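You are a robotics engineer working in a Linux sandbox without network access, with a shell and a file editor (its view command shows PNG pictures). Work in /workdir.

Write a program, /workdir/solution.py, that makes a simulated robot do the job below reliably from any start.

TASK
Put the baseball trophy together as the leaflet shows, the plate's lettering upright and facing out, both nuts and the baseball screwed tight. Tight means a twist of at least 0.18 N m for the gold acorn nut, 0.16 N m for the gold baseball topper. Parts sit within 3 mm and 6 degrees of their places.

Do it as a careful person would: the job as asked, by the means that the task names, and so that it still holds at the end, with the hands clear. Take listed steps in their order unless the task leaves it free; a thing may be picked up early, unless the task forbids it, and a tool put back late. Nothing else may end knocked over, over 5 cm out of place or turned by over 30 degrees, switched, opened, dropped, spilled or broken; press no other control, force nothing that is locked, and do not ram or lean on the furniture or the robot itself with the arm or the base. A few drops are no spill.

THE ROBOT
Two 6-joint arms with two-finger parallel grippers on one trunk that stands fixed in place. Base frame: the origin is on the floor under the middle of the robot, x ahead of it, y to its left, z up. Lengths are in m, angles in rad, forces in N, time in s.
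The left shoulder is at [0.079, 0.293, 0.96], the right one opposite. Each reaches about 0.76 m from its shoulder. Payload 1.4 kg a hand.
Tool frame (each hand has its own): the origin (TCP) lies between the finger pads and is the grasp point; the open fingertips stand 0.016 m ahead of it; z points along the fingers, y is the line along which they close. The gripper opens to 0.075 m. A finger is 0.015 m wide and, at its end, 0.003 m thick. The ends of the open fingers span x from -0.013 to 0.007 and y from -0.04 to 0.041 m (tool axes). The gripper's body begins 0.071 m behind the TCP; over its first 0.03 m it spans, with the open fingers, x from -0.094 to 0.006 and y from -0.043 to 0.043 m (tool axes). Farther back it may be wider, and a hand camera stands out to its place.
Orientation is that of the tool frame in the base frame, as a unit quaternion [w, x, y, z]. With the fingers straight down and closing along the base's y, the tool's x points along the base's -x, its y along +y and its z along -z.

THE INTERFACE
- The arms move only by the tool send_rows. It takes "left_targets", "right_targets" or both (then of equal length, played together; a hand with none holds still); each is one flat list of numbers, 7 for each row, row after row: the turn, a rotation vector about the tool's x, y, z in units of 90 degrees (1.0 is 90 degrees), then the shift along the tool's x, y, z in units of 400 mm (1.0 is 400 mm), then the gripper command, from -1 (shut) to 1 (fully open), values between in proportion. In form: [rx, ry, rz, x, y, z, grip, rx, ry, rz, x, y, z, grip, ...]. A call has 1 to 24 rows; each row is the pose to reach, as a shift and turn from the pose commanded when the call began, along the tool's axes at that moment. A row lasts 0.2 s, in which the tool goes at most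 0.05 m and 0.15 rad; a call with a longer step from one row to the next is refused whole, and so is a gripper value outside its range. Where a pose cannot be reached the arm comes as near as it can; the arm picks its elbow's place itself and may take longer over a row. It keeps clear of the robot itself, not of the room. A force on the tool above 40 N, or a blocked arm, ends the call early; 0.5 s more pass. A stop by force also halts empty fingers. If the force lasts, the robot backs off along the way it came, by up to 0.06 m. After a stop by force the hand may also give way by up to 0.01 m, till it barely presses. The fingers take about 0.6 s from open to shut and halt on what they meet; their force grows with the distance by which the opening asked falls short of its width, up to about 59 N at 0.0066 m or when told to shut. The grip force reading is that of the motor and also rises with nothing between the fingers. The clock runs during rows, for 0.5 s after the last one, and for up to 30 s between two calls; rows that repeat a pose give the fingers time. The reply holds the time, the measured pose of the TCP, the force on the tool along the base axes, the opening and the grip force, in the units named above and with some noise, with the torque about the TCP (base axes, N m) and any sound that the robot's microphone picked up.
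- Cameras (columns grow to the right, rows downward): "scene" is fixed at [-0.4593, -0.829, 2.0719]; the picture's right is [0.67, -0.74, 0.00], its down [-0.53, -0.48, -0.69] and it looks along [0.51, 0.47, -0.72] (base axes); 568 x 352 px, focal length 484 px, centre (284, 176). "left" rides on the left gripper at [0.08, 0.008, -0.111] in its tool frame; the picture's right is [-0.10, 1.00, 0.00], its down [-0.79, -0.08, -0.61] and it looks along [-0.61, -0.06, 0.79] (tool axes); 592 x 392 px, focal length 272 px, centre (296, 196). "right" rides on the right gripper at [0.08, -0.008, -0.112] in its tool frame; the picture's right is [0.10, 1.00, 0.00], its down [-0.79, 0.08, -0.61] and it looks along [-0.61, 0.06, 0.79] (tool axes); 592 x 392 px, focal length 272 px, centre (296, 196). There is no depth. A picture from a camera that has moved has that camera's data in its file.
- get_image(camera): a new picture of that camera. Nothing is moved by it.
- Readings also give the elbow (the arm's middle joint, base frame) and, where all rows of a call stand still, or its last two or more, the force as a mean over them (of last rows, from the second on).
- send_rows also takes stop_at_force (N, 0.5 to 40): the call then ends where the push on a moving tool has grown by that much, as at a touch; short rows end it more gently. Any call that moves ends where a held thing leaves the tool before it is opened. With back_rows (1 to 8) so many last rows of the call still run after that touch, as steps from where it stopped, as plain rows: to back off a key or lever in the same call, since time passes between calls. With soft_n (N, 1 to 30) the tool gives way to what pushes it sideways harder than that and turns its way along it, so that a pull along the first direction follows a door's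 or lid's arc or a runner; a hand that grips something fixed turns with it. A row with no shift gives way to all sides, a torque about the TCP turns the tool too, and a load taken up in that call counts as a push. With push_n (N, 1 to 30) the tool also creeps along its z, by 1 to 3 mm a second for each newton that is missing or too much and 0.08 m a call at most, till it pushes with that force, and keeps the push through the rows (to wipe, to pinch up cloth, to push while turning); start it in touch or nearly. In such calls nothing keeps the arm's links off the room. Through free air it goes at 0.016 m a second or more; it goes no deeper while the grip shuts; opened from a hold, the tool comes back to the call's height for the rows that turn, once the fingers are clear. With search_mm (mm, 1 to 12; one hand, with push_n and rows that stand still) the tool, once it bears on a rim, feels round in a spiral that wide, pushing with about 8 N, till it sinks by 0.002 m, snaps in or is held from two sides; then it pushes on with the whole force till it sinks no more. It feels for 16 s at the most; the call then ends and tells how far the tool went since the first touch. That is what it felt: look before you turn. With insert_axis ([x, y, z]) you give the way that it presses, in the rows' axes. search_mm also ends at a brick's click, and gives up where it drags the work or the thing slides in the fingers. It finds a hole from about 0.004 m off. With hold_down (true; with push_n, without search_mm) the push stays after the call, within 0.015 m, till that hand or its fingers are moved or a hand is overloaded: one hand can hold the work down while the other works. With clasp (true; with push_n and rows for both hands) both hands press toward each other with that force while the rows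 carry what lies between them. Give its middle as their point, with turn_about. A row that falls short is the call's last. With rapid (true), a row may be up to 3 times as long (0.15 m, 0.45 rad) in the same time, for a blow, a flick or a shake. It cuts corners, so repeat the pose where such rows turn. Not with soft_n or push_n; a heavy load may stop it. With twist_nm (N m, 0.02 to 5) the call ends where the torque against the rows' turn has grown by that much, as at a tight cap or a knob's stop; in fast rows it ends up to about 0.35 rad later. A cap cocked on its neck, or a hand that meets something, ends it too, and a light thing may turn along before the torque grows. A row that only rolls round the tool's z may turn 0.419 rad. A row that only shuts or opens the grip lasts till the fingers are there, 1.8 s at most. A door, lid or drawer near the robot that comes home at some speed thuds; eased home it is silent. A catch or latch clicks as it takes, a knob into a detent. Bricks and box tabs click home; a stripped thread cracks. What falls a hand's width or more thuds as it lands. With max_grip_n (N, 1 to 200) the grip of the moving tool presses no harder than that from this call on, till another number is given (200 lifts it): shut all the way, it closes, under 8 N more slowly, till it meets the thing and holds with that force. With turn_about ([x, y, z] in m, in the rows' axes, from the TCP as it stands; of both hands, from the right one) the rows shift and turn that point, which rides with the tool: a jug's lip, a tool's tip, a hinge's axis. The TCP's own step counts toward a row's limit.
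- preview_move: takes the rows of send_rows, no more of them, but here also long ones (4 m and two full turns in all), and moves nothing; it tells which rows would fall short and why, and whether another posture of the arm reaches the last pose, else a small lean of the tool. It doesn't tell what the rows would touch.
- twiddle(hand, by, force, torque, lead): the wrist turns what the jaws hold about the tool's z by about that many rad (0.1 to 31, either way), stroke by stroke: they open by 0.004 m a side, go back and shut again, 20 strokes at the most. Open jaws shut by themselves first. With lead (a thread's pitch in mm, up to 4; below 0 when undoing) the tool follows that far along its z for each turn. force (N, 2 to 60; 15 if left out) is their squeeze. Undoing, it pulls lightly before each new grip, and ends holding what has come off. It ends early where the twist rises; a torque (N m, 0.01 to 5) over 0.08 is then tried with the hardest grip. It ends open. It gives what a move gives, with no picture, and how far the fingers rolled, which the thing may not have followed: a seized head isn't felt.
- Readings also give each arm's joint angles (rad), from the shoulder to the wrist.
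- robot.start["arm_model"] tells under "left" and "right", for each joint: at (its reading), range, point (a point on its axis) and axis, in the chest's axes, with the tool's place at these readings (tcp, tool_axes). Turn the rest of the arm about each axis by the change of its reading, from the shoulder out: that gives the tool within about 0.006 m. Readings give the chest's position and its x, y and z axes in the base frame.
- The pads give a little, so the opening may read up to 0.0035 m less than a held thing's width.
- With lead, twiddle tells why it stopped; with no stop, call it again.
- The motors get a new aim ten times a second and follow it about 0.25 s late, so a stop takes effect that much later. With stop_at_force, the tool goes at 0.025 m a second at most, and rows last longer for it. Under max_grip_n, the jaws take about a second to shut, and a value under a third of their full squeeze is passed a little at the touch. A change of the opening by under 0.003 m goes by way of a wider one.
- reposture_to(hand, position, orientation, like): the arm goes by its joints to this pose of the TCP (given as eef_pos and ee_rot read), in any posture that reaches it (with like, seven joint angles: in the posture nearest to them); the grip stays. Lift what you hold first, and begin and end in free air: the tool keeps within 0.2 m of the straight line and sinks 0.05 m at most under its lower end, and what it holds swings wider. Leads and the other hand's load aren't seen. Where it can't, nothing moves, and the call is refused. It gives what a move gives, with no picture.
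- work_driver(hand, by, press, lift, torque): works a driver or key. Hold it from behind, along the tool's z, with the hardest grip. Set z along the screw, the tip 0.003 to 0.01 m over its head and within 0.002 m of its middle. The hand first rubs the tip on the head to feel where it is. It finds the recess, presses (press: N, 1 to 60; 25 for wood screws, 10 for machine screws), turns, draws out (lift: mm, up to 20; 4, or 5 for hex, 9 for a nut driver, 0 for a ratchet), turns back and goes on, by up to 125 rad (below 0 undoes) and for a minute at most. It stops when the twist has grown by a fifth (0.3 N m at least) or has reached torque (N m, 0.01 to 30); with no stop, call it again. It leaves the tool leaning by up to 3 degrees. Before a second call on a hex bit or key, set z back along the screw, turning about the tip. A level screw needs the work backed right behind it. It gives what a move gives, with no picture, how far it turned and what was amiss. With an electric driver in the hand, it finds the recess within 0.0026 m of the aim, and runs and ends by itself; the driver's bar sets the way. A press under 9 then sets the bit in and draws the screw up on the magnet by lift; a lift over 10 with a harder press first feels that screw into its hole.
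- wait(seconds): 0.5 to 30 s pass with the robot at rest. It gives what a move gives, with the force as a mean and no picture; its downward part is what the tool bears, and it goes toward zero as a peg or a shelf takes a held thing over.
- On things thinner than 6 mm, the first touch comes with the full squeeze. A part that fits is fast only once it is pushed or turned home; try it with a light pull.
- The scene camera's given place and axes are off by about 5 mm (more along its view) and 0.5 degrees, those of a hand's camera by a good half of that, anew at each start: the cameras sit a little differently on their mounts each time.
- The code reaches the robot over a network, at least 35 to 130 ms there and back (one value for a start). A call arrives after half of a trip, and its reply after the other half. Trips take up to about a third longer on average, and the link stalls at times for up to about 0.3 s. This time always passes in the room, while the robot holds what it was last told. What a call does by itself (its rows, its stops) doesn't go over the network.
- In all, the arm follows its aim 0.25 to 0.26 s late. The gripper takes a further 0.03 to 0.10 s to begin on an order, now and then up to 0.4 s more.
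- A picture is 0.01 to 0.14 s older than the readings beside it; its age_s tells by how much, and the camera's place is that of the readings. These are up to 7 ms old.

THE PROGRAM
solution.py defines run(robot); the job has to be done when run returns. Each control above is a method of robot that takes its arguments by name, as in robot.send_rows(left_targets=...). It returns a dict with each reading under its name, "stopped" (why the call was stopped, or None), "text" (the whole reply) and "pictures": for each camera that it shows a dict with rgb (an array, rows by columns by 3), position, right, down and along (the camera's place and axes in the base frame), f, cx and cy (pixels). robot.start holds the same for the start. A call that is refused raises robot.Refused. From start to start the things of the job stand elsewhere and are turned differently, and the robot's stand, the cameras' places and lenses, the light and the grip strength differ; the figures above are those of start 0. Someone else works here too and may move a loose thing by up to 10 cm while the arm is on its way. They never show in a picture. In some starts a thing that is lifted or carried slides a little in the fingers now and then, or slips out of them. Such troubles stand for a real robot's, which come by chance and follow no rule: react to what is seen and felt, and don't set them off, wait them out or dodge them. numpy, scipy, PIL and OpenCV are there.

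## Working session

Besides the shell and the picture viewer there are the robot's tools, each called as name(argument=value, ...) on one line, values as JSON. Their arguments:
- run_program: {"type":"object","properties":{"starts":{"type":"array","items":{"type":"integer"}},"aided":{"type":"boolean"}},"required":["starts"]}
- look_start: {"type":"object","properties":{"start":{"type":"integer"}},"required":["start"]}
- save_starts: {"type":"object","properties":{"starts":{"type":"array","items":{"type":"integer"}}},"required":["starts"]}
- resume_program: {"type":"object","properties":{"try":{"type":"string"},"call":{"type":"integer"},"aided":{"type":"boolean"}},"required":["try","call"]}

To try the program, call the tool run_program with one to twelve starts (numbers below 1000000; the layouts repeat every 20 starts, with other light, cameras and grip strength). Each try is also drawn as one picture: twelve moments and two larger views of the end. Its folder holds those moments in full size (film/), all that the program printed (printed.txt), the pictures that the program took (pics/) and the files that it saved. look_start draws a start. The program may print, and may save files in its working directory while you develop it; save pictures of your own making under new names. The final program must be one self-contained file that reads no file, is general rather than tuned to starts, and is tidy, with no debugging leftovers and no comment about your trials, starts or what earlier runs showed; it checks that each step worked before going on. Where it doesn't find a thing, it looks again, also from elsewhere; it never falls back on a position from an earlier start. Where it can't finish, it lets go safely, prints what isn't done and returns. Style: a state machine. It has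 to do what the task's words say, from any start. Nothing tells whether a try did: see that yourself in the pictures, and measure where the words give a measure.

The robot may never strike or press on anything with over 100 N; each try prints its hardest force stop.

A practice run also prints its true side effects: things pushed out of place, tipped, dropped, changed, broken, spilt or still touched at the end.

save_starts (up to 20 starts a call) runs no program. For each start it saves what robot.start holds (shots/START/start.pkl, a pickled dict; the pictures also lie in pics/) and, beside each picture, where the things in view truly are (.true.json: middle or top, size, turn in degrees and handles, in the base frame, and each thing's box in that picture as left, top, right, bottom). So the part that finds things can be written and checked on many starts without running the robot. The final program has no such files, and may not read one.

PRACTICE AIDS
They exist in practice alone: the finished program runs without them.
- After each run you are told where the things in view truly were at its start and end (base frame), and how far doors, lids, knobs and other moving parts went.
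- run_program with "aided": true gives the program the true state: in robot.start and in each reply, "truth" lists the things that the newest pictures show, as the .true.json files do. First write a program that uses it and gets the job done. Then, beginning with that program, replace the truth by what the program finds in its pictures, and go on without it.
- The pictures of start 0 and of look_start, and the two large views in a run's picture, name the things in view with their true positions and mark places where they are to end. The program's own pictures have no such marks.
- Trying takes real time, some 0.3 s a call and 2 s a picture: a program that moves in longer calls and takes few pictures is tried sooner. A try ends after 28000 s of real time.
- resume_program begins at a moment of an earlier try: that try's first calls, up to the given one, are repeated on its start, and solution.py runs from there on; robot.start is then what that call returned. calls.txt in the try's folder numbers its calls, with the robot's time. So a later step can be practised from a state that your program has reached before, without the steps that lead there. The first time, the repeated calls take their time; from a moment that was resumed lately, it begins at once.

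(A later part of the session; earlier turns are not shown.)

View /workdir/tmp/m_scene_0.png

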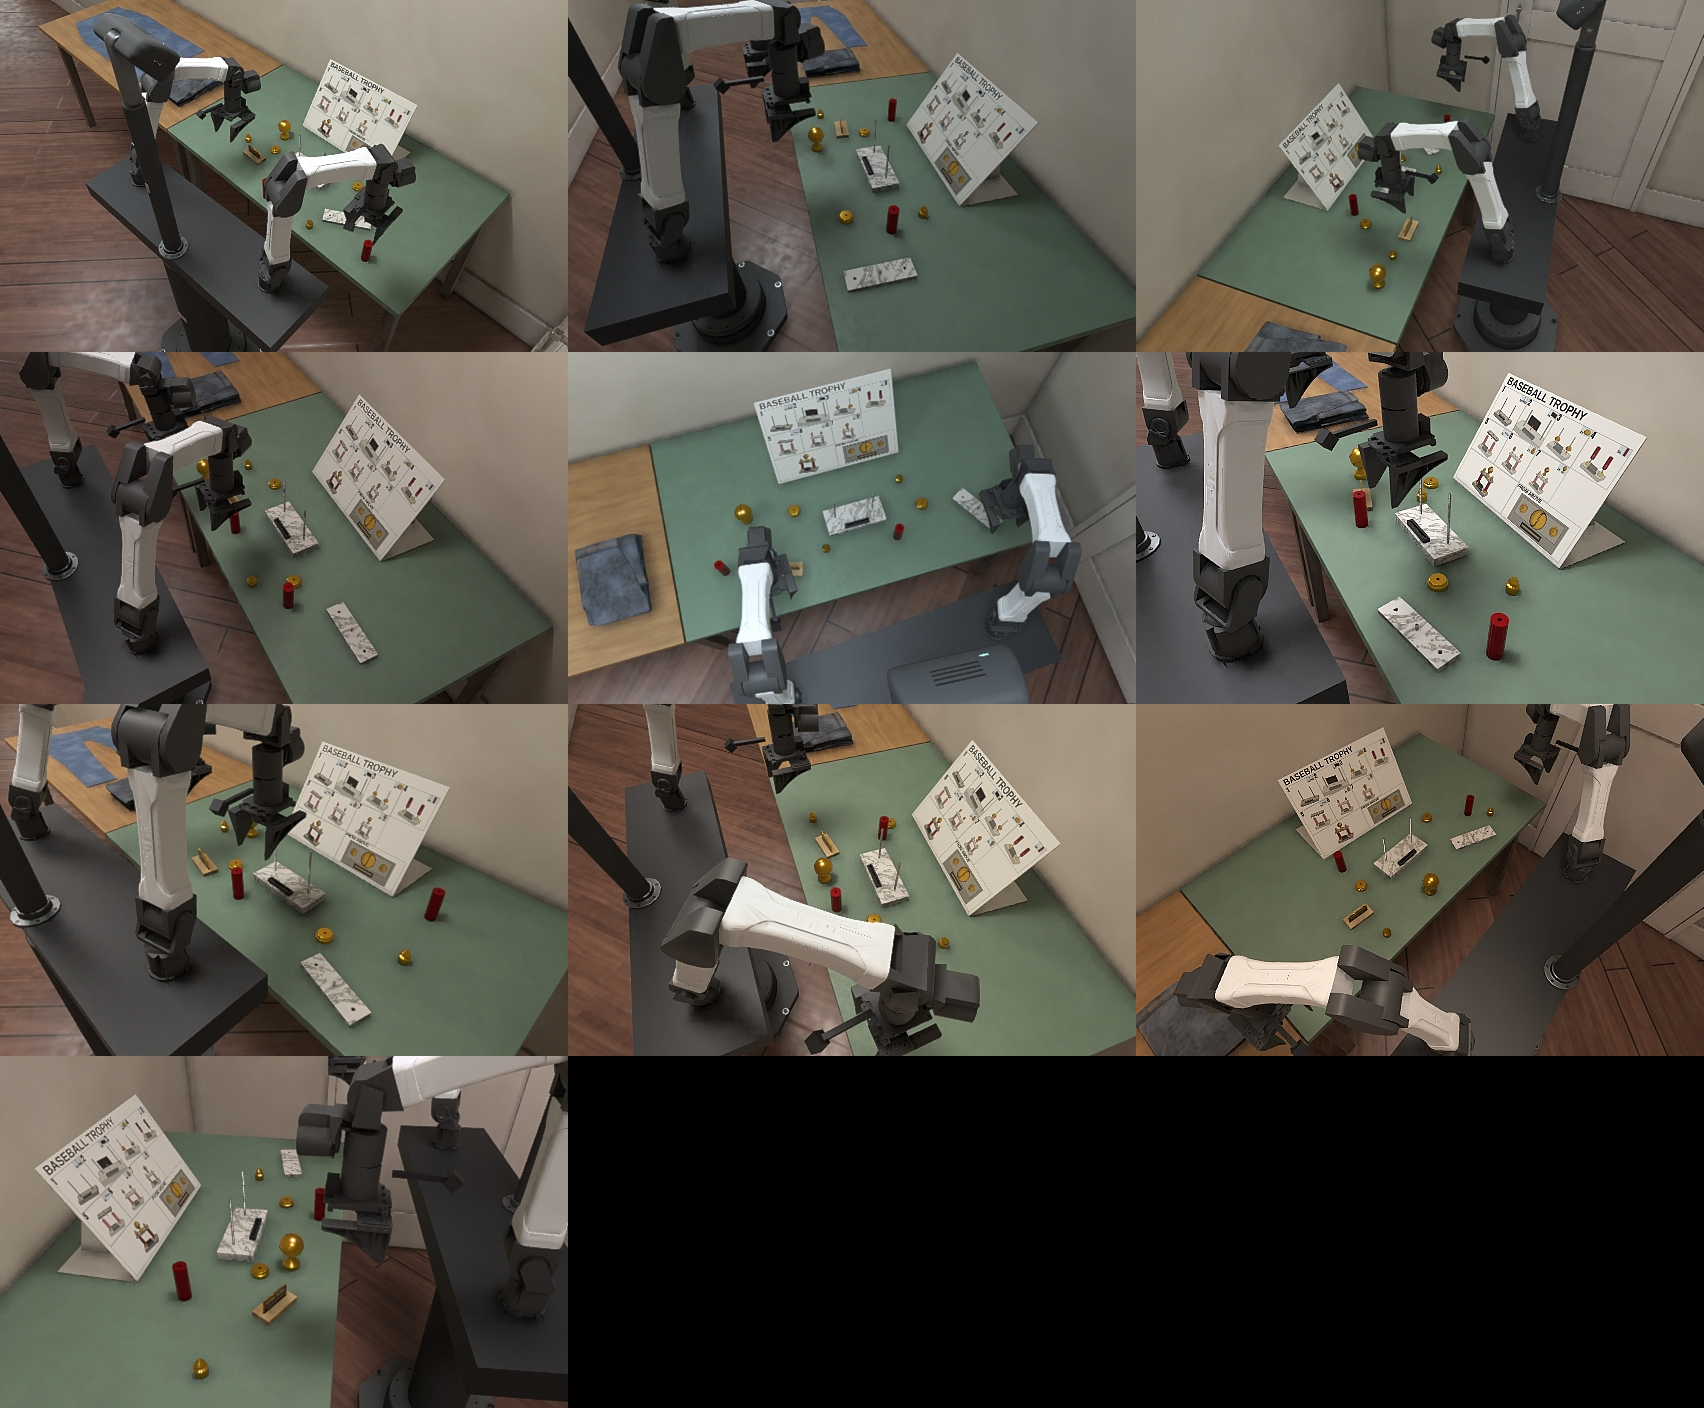

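View /workdir/tmp/m_scene_1.png

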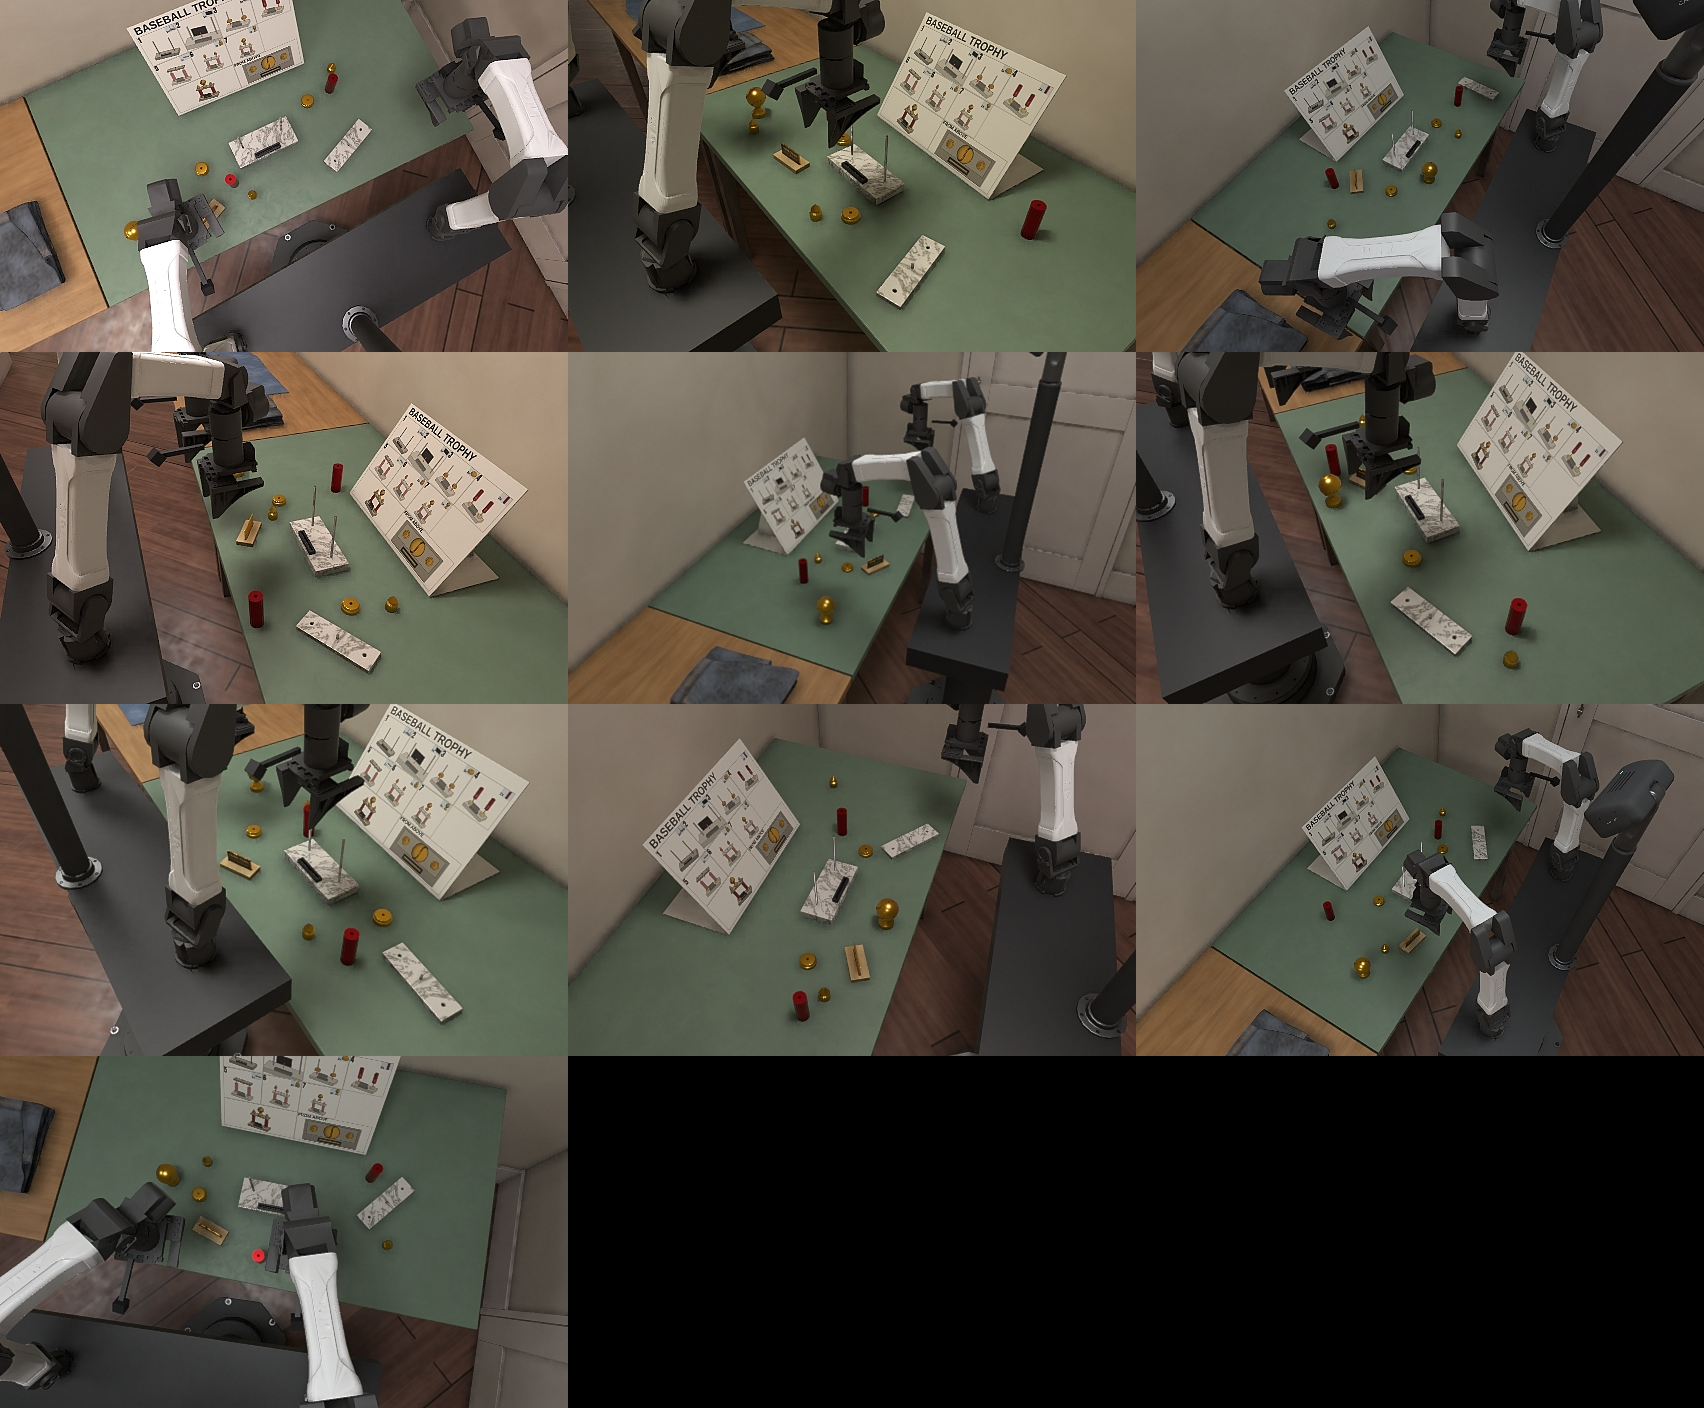

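```bash
cd /workdir; cat > solution.py <<'E'
import numpy as np, pickle, os, sys, time
from scipy.spatial.transform import Rotation as Rot

def q2R(q): return Rot.from_quat([q[1],q[2],q[3],q[0]]).as_matrix()
def R2q(R):
    q=Rot.from_matrix(R).as_quat(); return [float(q[3]),float(q[0]),float(q[1]),float(q[2])]
DOWN=np.diag([-1.,1,-1])
def Rz(a): return Rot.from_rotvec([0,0,a]).as_matrix()
def Ry(a): return Rot.from_rotvec([0,a,0]).as_matrix()

def run(robot):
    print(os.getcwd(), os.listdir('.'), [m for m in dir(robot) if not m.startswith('_')])
    s=robot.start
    print(s.get('truth'))
    cmd={h:(np.array(s[h+'_eef_pos']),q2R(s[h+'_ee_rot'])) for h in ('left','right')}
    def move(h,p,R,g=1):
        p0,R0=cmd[h]
        dp=R0.T@(np.array(p)-p0); rv=Rot.from_matrix(R0.T@R).as_rotvec()
        n=int(max(np.linalg.norm(dp)/0.04,np.linalg.norm(rv)/0.13))+1
        rows=[]
        for i in range(1,n+1):
            rows+=list(rv*i/n/(np.pi/2))+list(dp*i/n/0.4)+[g]
        r=robot.send_rows(**{h+'_targets':[float(x) for x in rows]})
        cmd[h]=(np.array(p),R)
        print('MOVE',h,p,R2q(R)); print(r['text']); print(list(r.keys()), list(r['pictures'].keys()))
        return r
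    move('right',[0.40,-0.30,1.02],DOWN)
    move('right',[0.55,-0.20,1.02],Rz(0.2)@Ry(-0.6)@DOWN)
    r=robot.get_image(camera='right'); print(r['text'], list(r.keys()))
    move('right',[0.60,-0.20,1.0],Rz(0.0)@Ry(-0.8)@DOWN)
    r=robot.get_image(camera='right')
    move('right',[0.60,-0.08,1.0],Rz(0.0)@Ry(-0.8)@DOWN)
    r=robot.get_image(camera='right')
    move('right',[0.60,-0.08,1.05],Rz(0.0)@Ry(-0.8)@DOWN)
    r=robot.get_image(camera='right')
    r=robot.wait(seconds=1); print(r['text'])
E
```

```text
(no output)
```

run_program(starts=[16], aided=true)

```text
start 16: the program ran to its end; ended at 9 s after 10 calls; force stops 0; side effects: none; picture: runs/003_start16/film.png
truly, at the start (base frame, m): lettered plate middle [0.286, -0.038, 0.744], turned -67.0 degrees; gold foot ring middle [0.383, 0.056, 0.728], turned 62.0 degrees; red column middle [0.5, -0.027, 0.762], turned 62.0 degrees; gold foot ring middle [0.46, -0.351, 0.728], turned 31.0 degrees; red column middle [0.331, -0.389, 0.762], turned -89.0 degrees; marble top slab middle [0.412, -0.507, 0.733], turned -95.0 degrees; gold acorn nut middle [0.554, 0.052, 0.74], turned 52.0 degrees; gold acorn nut middle [0.302, -0.296, 0.74], turned -144.0 degrees; gold baseball topper middle [0.498, 0.228, 0.763], turned -95.0 degrees; slotted block middle [0.286, -0.038, 0.726], turned -67.0 degrees; marble trophy base middle [0.433, -0.162, 0.796], turned -93.0 degrees; leaflet middle [0.713, -0.184, 0.853], turned -95.0 degrees
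truly, at the end (base frame, m): lettered plate middle [0.286, -0.038, 0.744], turned -67.0 degrees; gold foot ring middle [0.383, 0.056, 0.728], turned 62.0 degrees; red column middle [0.5, -0.027, 0.762], turned 62.0 degrees; gold foot ring middle [0.46, -0.351, 0.728], turned 31.0 degrees; red column middle [0.331, -0.389, 0.762], turned -89.0 degrees; marble top slab middle [0.412, -0.507, 0.733], turned -95.0 degrees; gold acorn nut middle [0.554, 0.052, 0.74], turned 52.0 degrees; gold acorn nut middle [0.302, -0.296, 0.74], turned -144.0 degrees; gold baseball topper middle [0.498, 0.228, 0.763], turned -95.0 degrees; slotted block middle [0.286, -0.038, 0.726], turned -67.0 degrees; leaflet middle [0.713, -0.184, 0.853], turned -95.0 degrees; marble trophy base middle [0.433, -0.162, 0.796], turned -93.0 degrees
1.0]]
['stopped', 'text', 'time_s', 'left_eef_pos', 'left_ee_rot', 'left_force', 'left_moment', 'left_finger_gap', 'left_gripper_force', 'left_joint angles', 'left_elbow', 'right_eef_pos', 'right_ee_rot', 'right_force', 'right_moment', 'right_finger_gap', 'right_gripper_force', 'right_joint angles', 'right_elbow', "right joints allow a turn about the tool's z of", 'chest position', 'chest axes', 'truth', 'pictures'] []
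MOVE right [0.6, -0.08, 1.05] [0.3894183423086505, 0.0, 0.9210609940028851, 0.0]
time_s: 6.8
left_eef_pos: [0.3106, 0.1194, 0.9452]
left_ee_rot: [0.001, 0.002, 1.0, -0.005]
left_force: [0.9, 0.9, 0.6]
left_moment: [-0.01, 0.04, -0.01]
left_finger_gap: 0.0751
left_gripper_force: 0.0
left_joint angles: [0.546, 0.281, 0.0, 1.641, 1.211, 1.562, 0.541]
left_elbow: [0.1396, 0.2514, 1.2156]
right_eef_pos: [0.5847, -0.0678, 1.0488]
right_ee_rot: [0.392, -0.002, 0.92, 0.006]
right_force: [-8.3, -4.0, -4.4]
right_moment: [0.08, -0.04, 0.02]
right_finger_gap: 0.0747
right_gripper_force: 0.0
right_joint angles: [0.485, 0.845, 0.0, 0.494, 1.054, 1.902, 0.351]
right_elbow: [0.2522, -0.1976, 1.1355]
right joints allow a turn about the tool's z of: [1.745, -1.047]
chest position: [-0.0001, -0.0001, 0.9599]
chest axes: [[1.0, 0.0, 0.0], [0.0, 1.0, 0.0], [0.0, 0.0, 1.0]]
['stopped', 'text', 'time_s', 'left_eef_pos', 'left_ee_rot', 'left_force', 'left_moment', 'left_finger_gap', 'left_gripper_force', 'left_joint angles', 'left_elbow', 'right_eef_pos', 'right_ee_rot', 'right_force', 'right_moment', 'right_finger_gap', 'right_gripper_force', 'right_joint angles', 'right_elbow', "right joints allow a turn about the tool's z of", 'chest position', 'chest axes', 'truth', 'pictures'] []
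time_s: 8.5
left_eef_pos: [0.3106, 0.1194, 0.9452]
left_ee_rot: [0.001, 0.002, 1.0, -0.005]
left_force: [0.0, 0.0, -0.9]
left_mean force: [0.17, 0.11, 0.03]
left_moment: [-0.01, 0.02, 0.02]
left_finger_gap: 0.0751
left_gripper_force: 0.1
left_joint angles: [0.546, 0.281, 0.0, 1.641, 1.211, 1.562, 0.541]
left_elbow: [0.1396, 0.2514, 1.2156]
right_eef_pos: [0.5851, -0.0678, 1.0483]
right_ee_rot: [0.391, -0.002, 0.92, 0.006]
right_force: [-4.0, -3.0, -2.7]
right_mean force: [-4.62, -2.87, -2.65]
right_moment: [0.01, -0.02, 0.04]
right_finger_gap: 0.0747
right_gripper_force: 0.0
right_joint angles: [0.485, 0.848, 0.0, 0.49, 1.054, 1.902, 0.349]
right_elbow: [0.2522, -0.201, 1.1343]
chest position: [-0.0001, -0.0001, 0.9599]
chest axes: [[1.0, 0.0, 0.0], [0.0, 1.0, 0.0], [0.0, 0.0, 1.0]]
```

```bash
cd /workdir; ls -R runs/003_start16; cat runs/003_start16/calls.txt; head -c 600 runs/003_start16/printed.txt; grep -A0 -E "MOVE|right_eef|right_force|right_ee_rot" runs/003_start16/printed.txt; python3 -c "
from PIL import Image
import glob
fs=sorted(glob.glob('runs/003_start16/pics/*right.png'))
print(fs)
ims=[Image.open(f).rotate(180) for f in fs[-4:]]
M=Image.new('RGB',(592*2,392*2))
for i,im in enumerate(ims): M.paste(im,((i%2)*592,(i//2)*392))
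M.resize((592*3,392*3),Image.LANCZOS).save('tmp/a.png')
"
```

```text
runs/003_start16:
calls.txt
film
film.png
pics
printed.txt
solution.py

runs/003_start16/film:
00_0s.png
01_0s.png
02_0s.png
03_6s.png
04_6s.png
05_6s.png
06_6s.png
07_6s.png
08_6s.png
09_9s.png
10_9s.png
11_9s.png

runs/003_start16/pics:
000_left.json
000_left.png
000_right.json
000_right.png
000_scene.json
000_scene.png
003_right.json
003_right.png
005_right.json
005_right.png
008_right.json
008_right.png
010_right.json
010_right.png
1 1.2 s send_rows
2 2.8 s send_rows
3 2.9 s get_image
4 4.1 s send_rows
5 4.2 s get_image
6 5.6 s send_rows
7 5.7 s get_image
8 6.8 s send_rows
9 6.9 s get_image
10 8.5 s wait
/workdir/runs/003_start16 ['.link', 'solution.py', 'printed.txt', 'pics'] ['Refused', 'start']
[{'name': 'lettered plate', 'centre': [0.286, -0.038, 0.744], 'size': [0.07, 0.003, 0.04], 'yaw': -67.0, 'tilt': 0, 'foot_top_z': [0.724, 0.764]}, {'name': 'gold foot ring', 'centre': [0.383, 0.056, 0.728], 'size': [0.042, 0.042, 0.016], 'yaw': 62.0, 'tilt': 0, 'foot_top_z': [0.72, 0.736]}, {'name': 'red column', 'centre': [0.5, -0.027, 0.762], 'size': [0.03, 0.03, 0.085], 'yaw': 62.0, 'tilt': 0, 'foot_top_z': [0.72, 0.805]}, {'name': 'gold foot ring', 'centre': [0.46, -0.351, 0.728], 'size': [0.042,MOVE right [0.4, -0.3, 1.02] [0.0, 0.0, 1.0, 0.0]
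--
right_eef_pos: [0.3843, -0.2834, 1.0141]
right_ee_rot: [0.003, 0.0, 1.0, 0.003]
right_force: [-1.6, 1.3, -1.4]
--
['stopped', 'text', 'time_s', 'left_eef_pos', 'left_ee_rot', 'left_force', 'left_moment', 'left_finger_gap', 'left_gripper_force', 'left_joint angles', 'left_elbow', 'right_eef_pos', 'right_ee_rot', 'right_force', 'right_moment', 'right_finger_gap', 'right_gripper_force', 'right_joint angles', 'right_elbow', 'right hand out of reach, approached as far as the arm can', "right joints allow a turn about the tool's z of", 'chest position', 'chest axes', 'truth', 'pictures'] []
MOVE right [0.55, -0.2, 1.02] [0.2940438365518558, -0.09537450575679464, 0.9505637859220635, 0.029502791919178272]
--
right_eef_pos: [0.533, -0.1891, 1.021]
right_ee_rot: [0.296, -0.09, 0.95, 0.033]
right_force: [0.7, 0.3, 1.6]
--
['stopped', 'text', 'time_s', 'left_eef_pos', 'left_ee_rot', 'left_force', 'left_moment', 'left_finger_gap', 'left_gripper_force', 'left_joint angles', 'left_elbow', 'right_eef_pos', 'right_ee_rot', 'right_force', 'right_moment', 'right_finger_gap', 'right_gripper_force', 'right_joint angles', 'right_elbow', "right joints allow a turn about the tool's z of", 'chest position', 'chest axes', 'truth', 'pictures'] []
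--
MOVE right [0.6, -0.2, 1.0] [0.3894183423086505, 0.0, 0.9210609940028851, 0.0]
--
right_eef_pos: [0.5846, -0.1881, 1.0028]
right_ee_rot: [0.395, -0.002, 0.919, 0.005]
right_force: [0.5, -1.2, 1.9]
--
['stopped', 'text', 'time_s', 'left_eef_pos', 'left_ee_rot', 'left_force', 'left_moment', 'left_finger_gap', 'left_gripper_force', 'left_joint angles', 'left_elbow', 'right_eef_pos', 'right_ee_rot', 'right_force', 'right_moment', 'right_finger_gap', 'right_gripper_force', 'right_joint angles', 'right_elbow', "right joints allow a turn about the tool's z of", 'chest position', 'chest axes', 'truth', 'pictures'] []
MOVE right [0.6, -0.08, 1.0] [0.3894183423086505, 0.0, 0.9210609940028851, 0.0]
--
right_eef_pos: [0.5859, -0.0683, 0.9987]
right_ee_rot: [0.392, -0.001, 0.92, 0.006]
right_force: [-8.4, -4.9, -3.9]
--
['stopped', 'text', 'time_s', 'left_eef_pos', 'left_ee_rot', 'left_force', 'left_moment', 'left_finger_gap', 'left_gripper_force', 'left_joint angles', 'left_elbow', 'right_eef_pos', 'right_ee_rot', 'right_force', 'right_moment', 'right_finger_gap', 'right_gripper_force', 'right_joint angles', 'right_elbow', "right joints allow a turn about the tool's z of", 'chest position', 'chest axes', 'truth', 'pictures'] []
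MOVE right [0.6, -0.08, 1.05] [0.3894183423086505, 0.0, 0.9210609940028851, 0.0]
--
right_eef_pos: [0.5847, -0.0678, 1.0488]
right_ee_rot: [0.392, -0.002, 0.92, 0.006]
right_force: [-8.3, -4.0, -4.4]
--
['stopped', 'text', 'time_s', 'left_eef_pos', 'left_ee_rot', 'left_force', 'left_moment', 'left_finger_gap', 'left_gripper_force', 'left_joint angles', 'left_elbow', 'right_eef_pos', 'right_ee_rot', 'right_force', 'right_moment', 'right_finger_gap', 'right_gripper_force', 'right_joint angles', 'right_elbow', "right joints allow a turn about the tool's z of", 'chest position', 'chest axes', 'truth', 'pictures'] []
--
right_eef_pos: [0.5851, -0.0678, 1.0483]
right_ee_rot: [0.391, -0.002, 0.92, 0.006]
right_force: [-4.0, -3.0, -2.7]
['runs/003_start16/pics/000_right.png', 'runs/003_start16/pics/003_right.png', 'runs/003_start16/pics/005_right.png', 'runs/003_start16/pics/008_right.png', 'runs/003_start16/pics/010_right.png']
```

View /workdir/tmp/a.png

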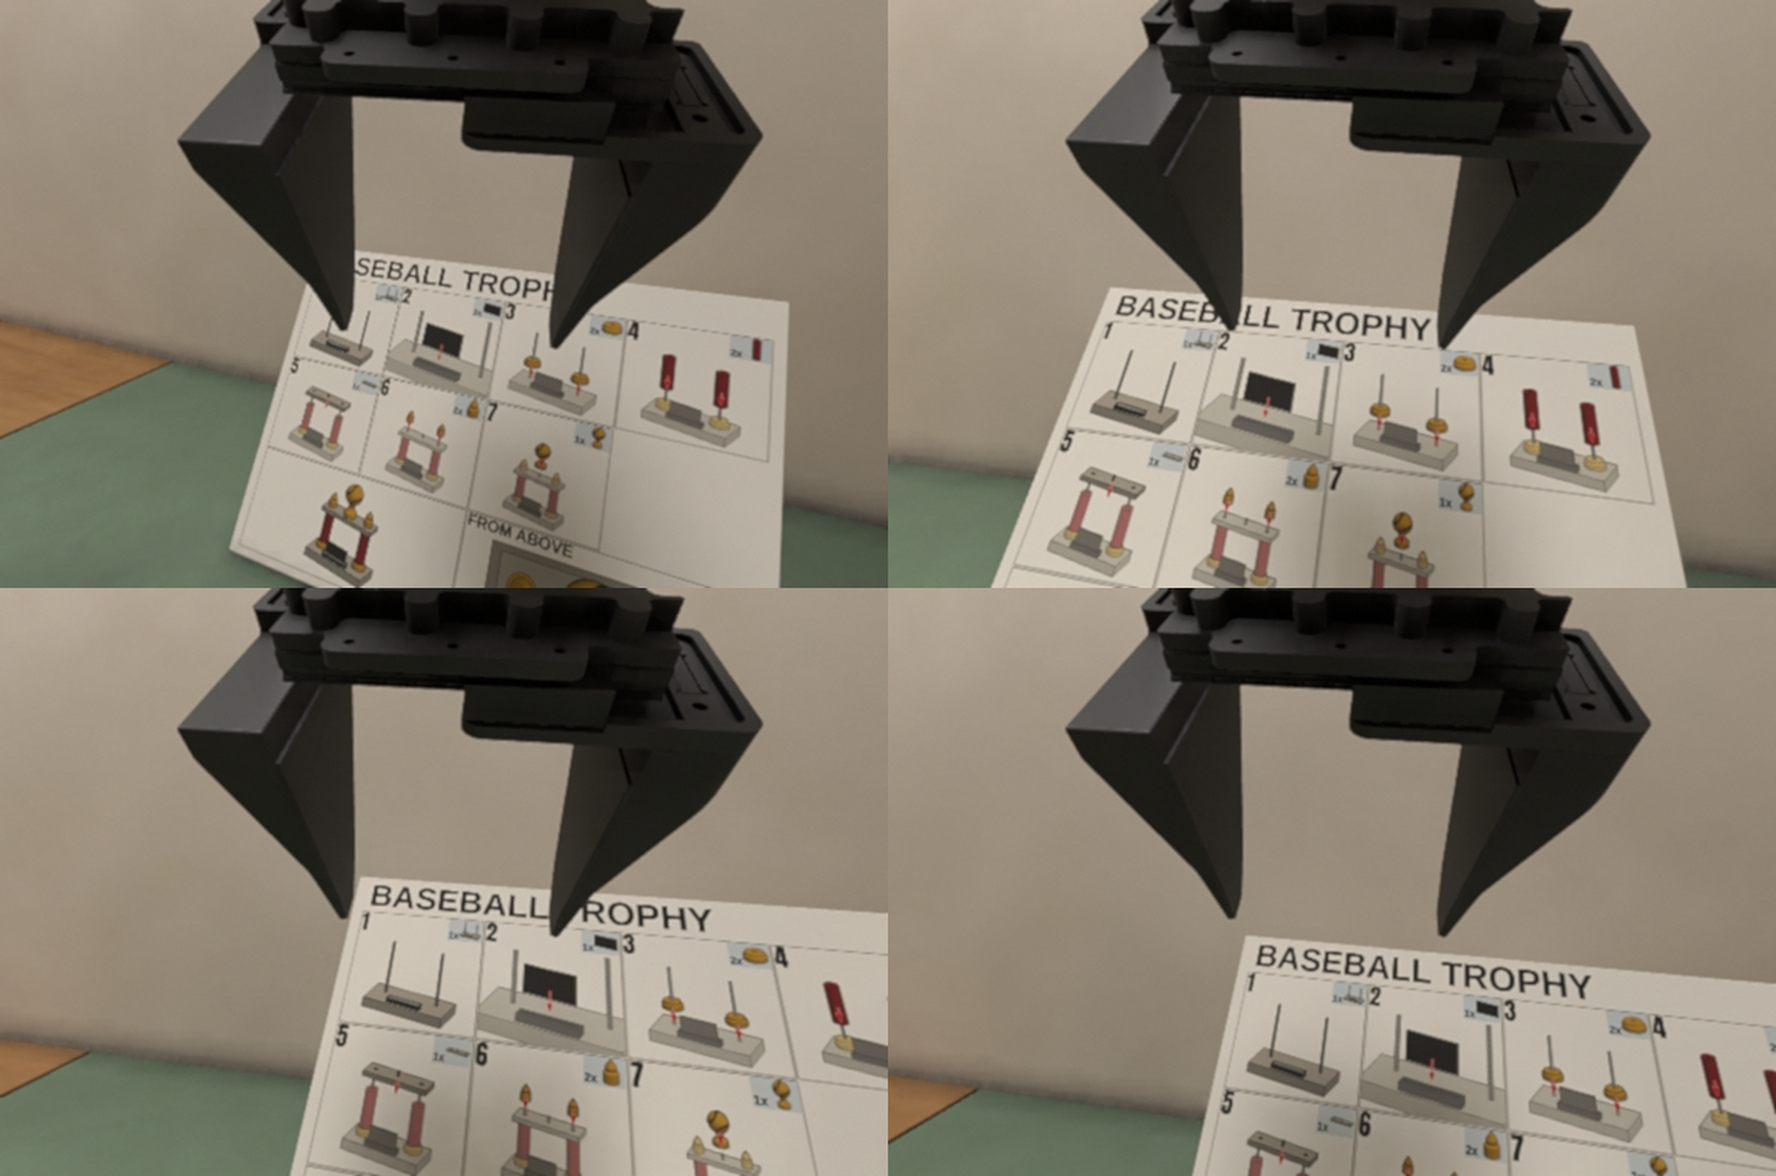

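```bash
cd /workdir; mkdir -p dev; cat > dev/kin.py <<'E'
import numpy as np
from scipy.spatial.transform import Rotation as Rot
def q2R(q): return Rot.from_quat([q[1],q[2],q[3],q[0]]).as_matrix()
def R2q(R):
    q=Rot.from_matrix(R).as_quat(); return [float(q[3]),float(q[0]),float(q[1]),float(q[2])]
DOWN=np.diag([-1.,1,-1])
def rv2R(v): 
    import cv2
    return cv2.Rodrigues(np.asarray(v,float))[0]
def R2rv(R): return Rot.from_matrix(R).as_rotvec()
def Rz(a): return rv2R([0,0,a])
def Ry(a): return rv2R([0,a,0])
def Rx(a): return rv2R([a,0,0])
J=[0,1,3,4,5,6]
class Kin:
    def __init__(s,start,h):
        m=start['arm_model'][h]
        s.at=np.array(m['at'])[J]; s.rng=np.array(m['range'])[J]
        c=np.array(start['chest position'])
        s.pt=np.array(m['point'])[J]+c; s.ax=np.array(m['axis'])[J]; s.ax/=np.linalg.norm(s.ax,axis=1)[:,None]
        s.tcp=np.array(m['tcp'])+c; 
        s.R0=Rot.from_matrix(np.array(m['tool_axes']).T).as_matrix()
    def fk(s,q,jac=False):
        R=np.eye(3); t=np.zeros(3); A=[];P=[]
        for i in range(6):
            A.append(R@s.ax[i]); P.append(R@s.pt[i]+t)
            Ri=rv2R(s.ax[i]*(q[i]-s.at[i]))
            t=t+R@(s.pt[i]-Ri@s.pt[i]); R=R@Ri
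        p=R@s.tcp+t
        if jac:
            A=np.array(A);P=np.array(P)
            return p,R@s.R0,np.vstack([np.cross(A,p-P).T,A.T])
        return p,R@s.R0
    def ik(s,p,R,q0=None):
        q=np.array(s.at if q0 is None else q0,float)
        for it in range(60):
            pp,RR,Jm=s.fk(q,True)
            e=np.r_[p-pp,R2rv(R@RR.T)]
            if np.abs(e).max()<1e-5: return q,True
            dq=Jm.T@np.linalg.solve(Jm@Jm.T+1e-4*np.eye(6),e)
            q=q+dq*min(1,0.4/np.abs(dq).max())
        return q,False
    def margin(s,q): return min((q-s.rng[:,0]).min(),(s.rng[:,1]-q).min())
E
cat > tmp/t1.py <<'E'
import sys; sys.path.insert(0,'dev')
from kin import *
import pickle
S=[pickle.load(open(f'shots/{s}/start.pkl','rb')) for s in range(20)]
for h in ('left','right'):
  k=Kin(S[0],h)
  for s in S[:6]:
    p,R=k.fk(np.array(s['arm_model'][h]['at'])[J])
    print(h,np.round(p-s[h+'_eef_pos'],4),np.round(R2rv(R.T@q2R(s[h+'_ee_rot'])),4))
k=Kin(S[16],'right')
print(k.fk(np.array([0.485, 0.848, 0.0, 0.49, 1.054, 1.902, 0.349])[J])[0])
# reach map: tool down, yaw facing radially
for z in (0.73,0.8,0.9,0.95,1.0,1.05):
    out=[]
    for r in np.arange(0.15,0.8,0.05):
        q,ok=k.ik(np.array([0.06+r,-0.3,z]),DOWN)
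        out.append('%.2f:%s'%(r,('%.2f'%k.margin(q)) if ok else '--'))
    print(z,' '.join(out))
for z in (0.73,0.9):
  for r in (0.3,0.45,0.6):
    print(z,r,np.round(k.ik(np.array([0.06+r,-0.3,z]),DOWN)[0],2))
E
python3 tmp/t1.py
```

```text
left [ 0.0001  0.0001 -0.0002] [-0.0007  0.0013  0.0006]
left [ 0.0001  0.0001 -0.0002] [-0.0014 -0.0013  0.0009]
left [ 0.      0.0001 -0.0002] [-0.0007  0.0016 -0.0005]
left [0.     0.0002 0.    ] [-0.0006 -0.0015  0.0004]
left [-0.      0.0002  0.    ] [-0.0007  0.0001  0.0014]
left [-0.0004  0.0002 -0.0002] [-0.0014 -0.0008  0.0009]
right [ 0.0002  0.     -0.0002] [ 0.0005 -0.0008  0.0004]
right [ 0.0001  0.0001 -0.0002] [ 0.     -0.0006 -0.001 ]
right [ 0.0002 -0.      0.    ] [0.0003 0.0001 0.001 ]
right [0.0002 0.0001 0.    ] [-0.0004 -0.0002 -0.0008]
right [0.0001 0.0002 0.0001] [-0.0012  0.0004  0.0013]
right [ 0.0003 -0.     -0.0001] [ 0.0005 -0.0006 -0.0002]
[ 0.58563284 -0.06816367  1.0484118 ]
0.73 0.15:0.36 0.20:0.57 0.25:0.79 0.30:1.03 0.35:0.96 0.40:0.80 0.45:0.60 0.50:-- 0.55:-- 0.60:-- 0.65:-- 0.70:-- 0.75:--
0.8 0.15:0.43 0.20:0.63 0.25:0.84 0.30:0.86 0.35:0.75 0.40:0.61 0.45:0.42 0.50:-- 0.55:-- 0.60:-- 0.65:-- 0.70:-- 0.75:--
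0.9 0.15:0.51 0.20:0.54 0.25:0.53 0.30:0.49 0.35:0.41 0.40:0.28 0.45:0.03 0.50:-- 0.55:-- 0.60:-- 0.65:-- 0.70:-- 0.75:--
0.95 0.15:0.29 0.20:0.33 0.25:0.33 0.30:0.30 0.35:0.22 0.40:0.08 0.45:-- 0.50:-- 0.55:-- 0.60:-- 0.65:-- 0.70:-- 0.75:--
1.0 0.15:0.09 0.20:0.13 0.25:0.14 0.30:0.10 0.35:0.01 0.40:-0.20 0.45:-- 0.50:-- 0.55:-- 0.60:-- 0.65:-- 0.70:-- 0.75:--
1.05 0.15:-0.10 0.20:-0.06 0.25:-0.07 0.30:-0.12 0.35:-0.25 0.40:-- 0.45:-- 0.50:-- 0.55:-- 0.60:-- 0.65:-- 0.70:-- 0.75:--
0.73 0.3 [0.   0.68 2.02 0.44 1.57 0.  ]
0.73 0.45 [0.   1.15 1.05 0.94 1.57 0.  ]
0.73 0.6 [0.   1.53 0.29 1.31 1.57 0.  ]
0.9 0.3 [0.   0.32 1.78 1.05 1.57 0.  ]
0.9 0.45 [0.   1.02 0.61 1.5  1.57 0.  ]
0.9 0.6 [0.   1.38 0.05 1.71 1.57 0.  ]
```

```bash
cd /workdir; cat > dev/lib0.py <<'E'
import sys; sys.path.insert(0,'/workdir/dev')
from kin import *
import pickle, time
class Bot:
    def __init__(s,robot):
        s.r=robot; st=robot.start; s.last=st; s.log=[]
        s.kin={h:Kin(st,h) for h in ('left','right')}
        s.cmd={h:s.kin[h].fk(s.kin[h].at) for h in s.kin}
        s.g={h:1. for h in s.kin}
        s.rec('start',{},st)
    def rec(s,name,args,r):
        s.last=r
        s.log.append((name,args,{h:s.cmd[h] for h in s.cmd},{k:v for k,v in r.items()}))
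        extra=[k for k,v in r.items() if not any(k.startswith(x) for x in ('left_','right_','chest','time_s','text','pictures','truth','stopped','arm_model')) and 'allow a turn' not in k]
        if extra or r.get('stopped'): print('  !',len(s.log)-1,name,r.get('stopped'),{k:r[k] for k in extra})
    def save(s): pickle.dump(s.log,open('log.pkl','wb'))
    def call(s,name,**a):
        r=getattr(s.r,name)(**a); s.rec(name,a,r); return r
    def q(s,h): return np.array(s.last[h+'_joint angles'])[J]
    def pose(s,h): return np.array(s.last[h+'_eef_pos']),q2R(s.last[h+'_ee_rot'])
    def rows(s,h,poses,g=None,**kw):
        if g is not None: s.g[h]=g
        while poses:
            ch,poses=poses[:24],poses[24:]
            p0,R0=s.cmd[h]; rows=[]
            for p,R in ch: rows+=list(R2rv(R0.T@R)/(np.pi/2))+list(R0.T@(p-p0)/0.4)+[s.g[h]]
            s.cmd[h]=ch[-1]
            r=s.call('send_rows',**{h+'_targets':[float(x) for x in rows]},**kw)
        return r
    def move(s,h,p,R=None,g=None,step=0.04,astep=0.12,hold=0,**kw):
        p0,R0=s.cmd[h]; p=np.array(p,float); R=R0 if R is None else R
        rv=R2rv(R0.T@R); n=int(max(np.linalg.norm(p-p0)/step,np.linalg.norm(rv)/astep))+1
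        poses=[(p0+(p-p0)*i/n,R0@rv2R(rv*i/n)) for i in range(1,n+1)]
        q=s.q(h)
        for pp,RR in poses:
            q,ok=s.kin[h].ik(pp,RR,q)
            if not ok or s.kin[h].margin(q)<0.02: print('UNREACHABLE',h,np.round(pp,3),np.round(q,2)); return None
        return s.rows(h,poses+[poses[-1]]*hold,g,**kw)
    def pic(s,c): return s.call('get_image',camera=c)['pictures'][c]
    def err(s,h):
        p,R=s.pose(h); return np.round((p-s.cmd[h][0])*1000,1),np.round(np.degrees(R2rv(R@s.cmd[h][1].T)),1)
def ori(yaw,pitch,roll=0): return Rz(yaw)@Ry(-pitch)@Rz(roll)@DOWN
E
cat > solution.py <<'E'
import sys; sys.path.insert(0,'/workdir/dev')
from lib0 import *
def run(robot):
    b=Bot(robot); h='right'
    T={}
    for t in robot.start['truth']: T.setdefault(t['name'],[]).append(np.array(t['centre']))
    try:
        B=T['marble trophy base'][0]
        P=np.array([0.40,-0.2,0.94])
        b.move(h,P,ori(0,0.1)); print(b.err(h))
        for ax in range(3):
            for d in [1,2,3,4,5,6,8,10,8,6,5,4,3,2,1,0,-2,-4,0]:
                p=P.copy(); p[ax]+=d/1000; b.move(h,p); print(ax,d,np.round((b.pose(h)[0]-P)*1000,1),b.err(h)[1],b.last[h+'_force'])
        for (dx,dy,z,yaw,pitch,roll) in [(-0.06,0,0.92,0,0,0),(-0.12,0,0.88,0,0,0),(-0.09,-0.06,0.85,0.3,0,0),(-0.06,0,0.90,0,0.0,0.8),(-0.03,0,0.90,0,0.0,-0.8),(0.0,-0.06,0.92,0,0.0,1.4),(0,0.0,0.92,0,0.4,0),(0,-0.06,0.9,0,0.6,0),(-0.05,0,0.83,0,0.4,0),(-0.07,0,0.79,0,0.2,0),(-0.1,0,0.92,0,-0.3,0)]:
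            if b.move(h,[B[0]+dx,B[1]+dy,z],ori(yaw,pitch,roll),hold=1): print(b.err(h),b.last[h+'_force']); b.pic(h)
        b.move(h,[0.35,-0.25,0.92],ori(0,0))
        for n in ['gold foot ring','red column','marble top slab','gold acorn nut']:
            c=[x for x in T[n] if x[1]<B[1]][0]
            top=2*c[2]-0.72
            b.move(h,[c[0],c[1],0.88],ori(0,0))
            b.move(h,[c[0],c[1],top+0.05],ori(0,0),hold=1); b.pic(h)
            b.move(h,[c[0],c[1],top+0.02],ori(0,0.5),hold=1); b.pic(h)
            b.move(h,[c[0],c[1],0.88],ori(0,0))
        h='left'
        for n,yaw in [('lettered plate',0.4),('gold baseball topper',0)]:
            c=T[n][0]; top=2*c[2]-0.72
            b.move(h,[c[0],c[1],0.9],ori(yaw,0))
            b.move(h,[c[0],c[1],top+0.05],ori(yaw,0),hold=1); b.pic(h)
            b.move(h,[c[0],c[1],top+0.02],ori(yaw,0.5),hold=1); b.pic(h)
            b.move(h,[c[0],c[1],0.9],ori(yaw,0))
    finally: b.save()
E
```

```text
(no output)
```

run_program(starts=[16], aided=true)

```text
start 16: the program crashed; ended at 49 s after 60 calls; force stops 0; side effects: none; picture: runs/004_start16/film.png
truly, at the start (base frame, m): lettered plate middle [0.286, -0.038, 0.744], turned -67.0 degrees; gold foot ring middle [0.383, 0.056, 0.728], turned 62.0 degrees; red column middle [0.5, -0.027, 0.762], turned 62.0 degrees; gold foot ring middle [0.46, -0.351, 0.728], turned 31.0 degrees; red column middle [0.331, -0.389, 0.762], turned -89.0 degrees; marble top slab middle [0.412, -0.507, 0.733], turned -95.0 degrees; gold acorn nut middle [0.554, 0.052, 0.74], turned 52.0 degrees; gold acorn nut middle [0.302, -0.296, 0.74], turned -144.0 degrees; gold baseball topper middle [0.498, 0.228, 0.763], turned -95.0 degrees; slotted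 block middle [0.286, -0.038, 0.726], turned -67.0 degrees; marble trophy base middle [0.433, -0.162, 0.796], turned -93.0 degrees; leaflet middle [0.713, -0.184, 0.853], turned -95.0 degrees
truly, at the end (base frame, m): lettered plate middle [0.286, -0.038, 0.744], turned -67.0 degrees; gold foot ring middle [0.383, 0.056, 0.728], turned 62.0 degrees; red column middle [0.5, -0.027, 0.762], turned 62.0 degrees; gold foot ring middle [0.46, -0.351, 0.728], turned 31.0 degrees; red column middle [0.331, -0.389, 0.762], turned -89.0 degrees; marble top slab middle [0.412, -0.507, 0.733], turned -95.0 degrees; gold acorn nut middle [0.554, 0.052, 0.74], turned 52.0 degrees; gold acorn nut middle [0.302, -0.296, 0.74], turned -144.0 degrees; gold baseball topper middle [0.498, 0.228, 0.763], turned -95.0 degrees; marble trophy base middle [0.433, -0.162, 0.796], turned -93.0 degrees; slotted block middle [0.286, -0.038, 0.726], turned -67.0 degrees; leaflet middle [0.713, -0.184, 0.853], turned -95.0 degrees
10 [-2.1  8.7  0.6] [ 0.6 -0.   0.3] [-2.9, -2.0, -1.3]
1 8 [-2.   8.5  0.6] [ 0.5 -0.   0.1] [-2.8, -2.0, -1.8]
1 6 [-1.6  7.4  0.8] [ 0.5 -0.   0. ] [-1.9, -1.4, -0.4]
1 5 [-1.2  6.9  0.4] [ 0.5 -0.   0. ] [-2.2, -0.1, -0.7]
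1 4 [-1.1  6.7  0.4] [ 0.5 -0.   0. ] [-1.7, -0.5, -0.9]
1 3 [-1.1  6.2  0.6] [ 0.5 -0.   0. ] [-0.3, -0.3, -1.3]
1 2 [-0.9  5.1  0.6] [ 0.5 -0.   0. ] [-0.2, 0.9, -0.4]
1 1 [-0.5  3.6  0.7] [ 0.5 -0.   0. ] [0.0, 0.9, -0.2]
1 0 [-0.4  3.1  0.7] [ 0.5 -0.   0. ] [0.4, 0.6, 0.7]
1 -2 [0.1 1.3 0.4] [ 0.5 -0.   0. ] [2.1, 0.3, 1.3]
1 -4 [ 0.9 -1.3  0.5] [ 0.3 -0.   0. ] [1.2, 0.7, 0.9]
1 0 [0.3 0.4 0.6] [ 0.3 -0.   0.2] [-2.7, -1.3, -0.7]
2 1 [0.4 0.2 0.7] [ 0.3 -0.   0.2] [0.1, -0.6, -0.4]
2 2 [0.4 0.  0.8] [ 0.3 -0.   0.2] [0.4, -0.4, 0.0]
2 3 [-0.2  0.1  0.8] [0.3 0.1 0.2] [-2.1, -0.7, -1.2]
2 4 [-0.8  0.2  0.8] [0.3 0.3 0.2] [-1.6, -1.1, -1.5]
2 5 [-0.5  0.1  2. ] [0.3 0.2 0.2] [-1.6, -1.2, -1.7]
2 6 [-1.  -0.1  3. ] [0.3 0.3 0.2] [-2.1, -0.9, -2.1]
2 8 [-0.7  0.   5. ] [0.3 0.3 0.2] [-1.8, -0.6, -1.0]
2 10 [-1.4  0.1  6.1] [0.2 0.6 0.2] [-4.4, -1.2, -1.8]
2 8 [-1.2  0.   6.3] [0.2 0.5 0.2] [-0.2, -0.2, -0.6]
2 6 [-0.9  0.2  6.4] [0.2 0.5 0.2] [0.7, 0.6, 0.3]
2 5 [ 0.2 -0.3  6.5] [0.3 0.2 0.1] [3.8, 1.2, 1.4]
2 4 [-0.2  0.2  5.4] [0.3 0.2 0.2] [1.5, 0.5, 1.1]
2 3 [-0.1  0.3  4.7] [0.3 0.2 0.2] [3.3, 0.5, 1.1]
2 2 [0.4 0.5 4.7] [ 0.3 -0.   0.2] [3.1, 0.1, 1.7]
2 1 [0.1 0.1 2.6] [0.3 0.1 0.2] [3.6, 0.1, 2.3]
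2 0 [0.3 0.4 2.5] [ 0.3 -0.   0.2] [1.5, -0.1, 1.7]
2 -2 [0.6 0.7 1.1] [ 0.4 -0.1  0.3] [2.6, 0.3, 0.5]
2 -4 [ 0.4  0.5 -1.4] [ 0.4 -0.1  0.3] [2.0, -0.6, -0.1]
2 0 [-0.1  0.6 -1.2] [ 0.3 -0.   0.2] [0.7, -1.2, -0.4]
(array([ 4.7, -0.9,  4.8]), array([ 0. , -1.3, -0.1])) [0.8, -0.4, 1.1]
  ! 60 get_image None {'taken': ''}
Traceback (most recent call last):
  File "solution.py", line 15, in run
    if b.move(h,[B[0]+dx,B[1]+dy,z],ori(yaw,pitch,roll),hold=1): print(b.err(h),b.last[h+'_force']); b.pic(h)
       ~~~~~~^^^^^^^^^^^^^^^^^^^^^^^^^^^^^^^^^^^^^^^^^^^^^^^^^^
  File "/workdir/dev/lib0.py", line 34, in move
    q=s.q(h)
  File "/workdir/dev/lib0.py", line 19, in q
    def q(s,h): return np.array(s.last[h+'_joint angles'])[J]
                                ~~~~~~^^^^^^^^^^^^^^^^^^^
KeyError: 'right_joint angles'
```

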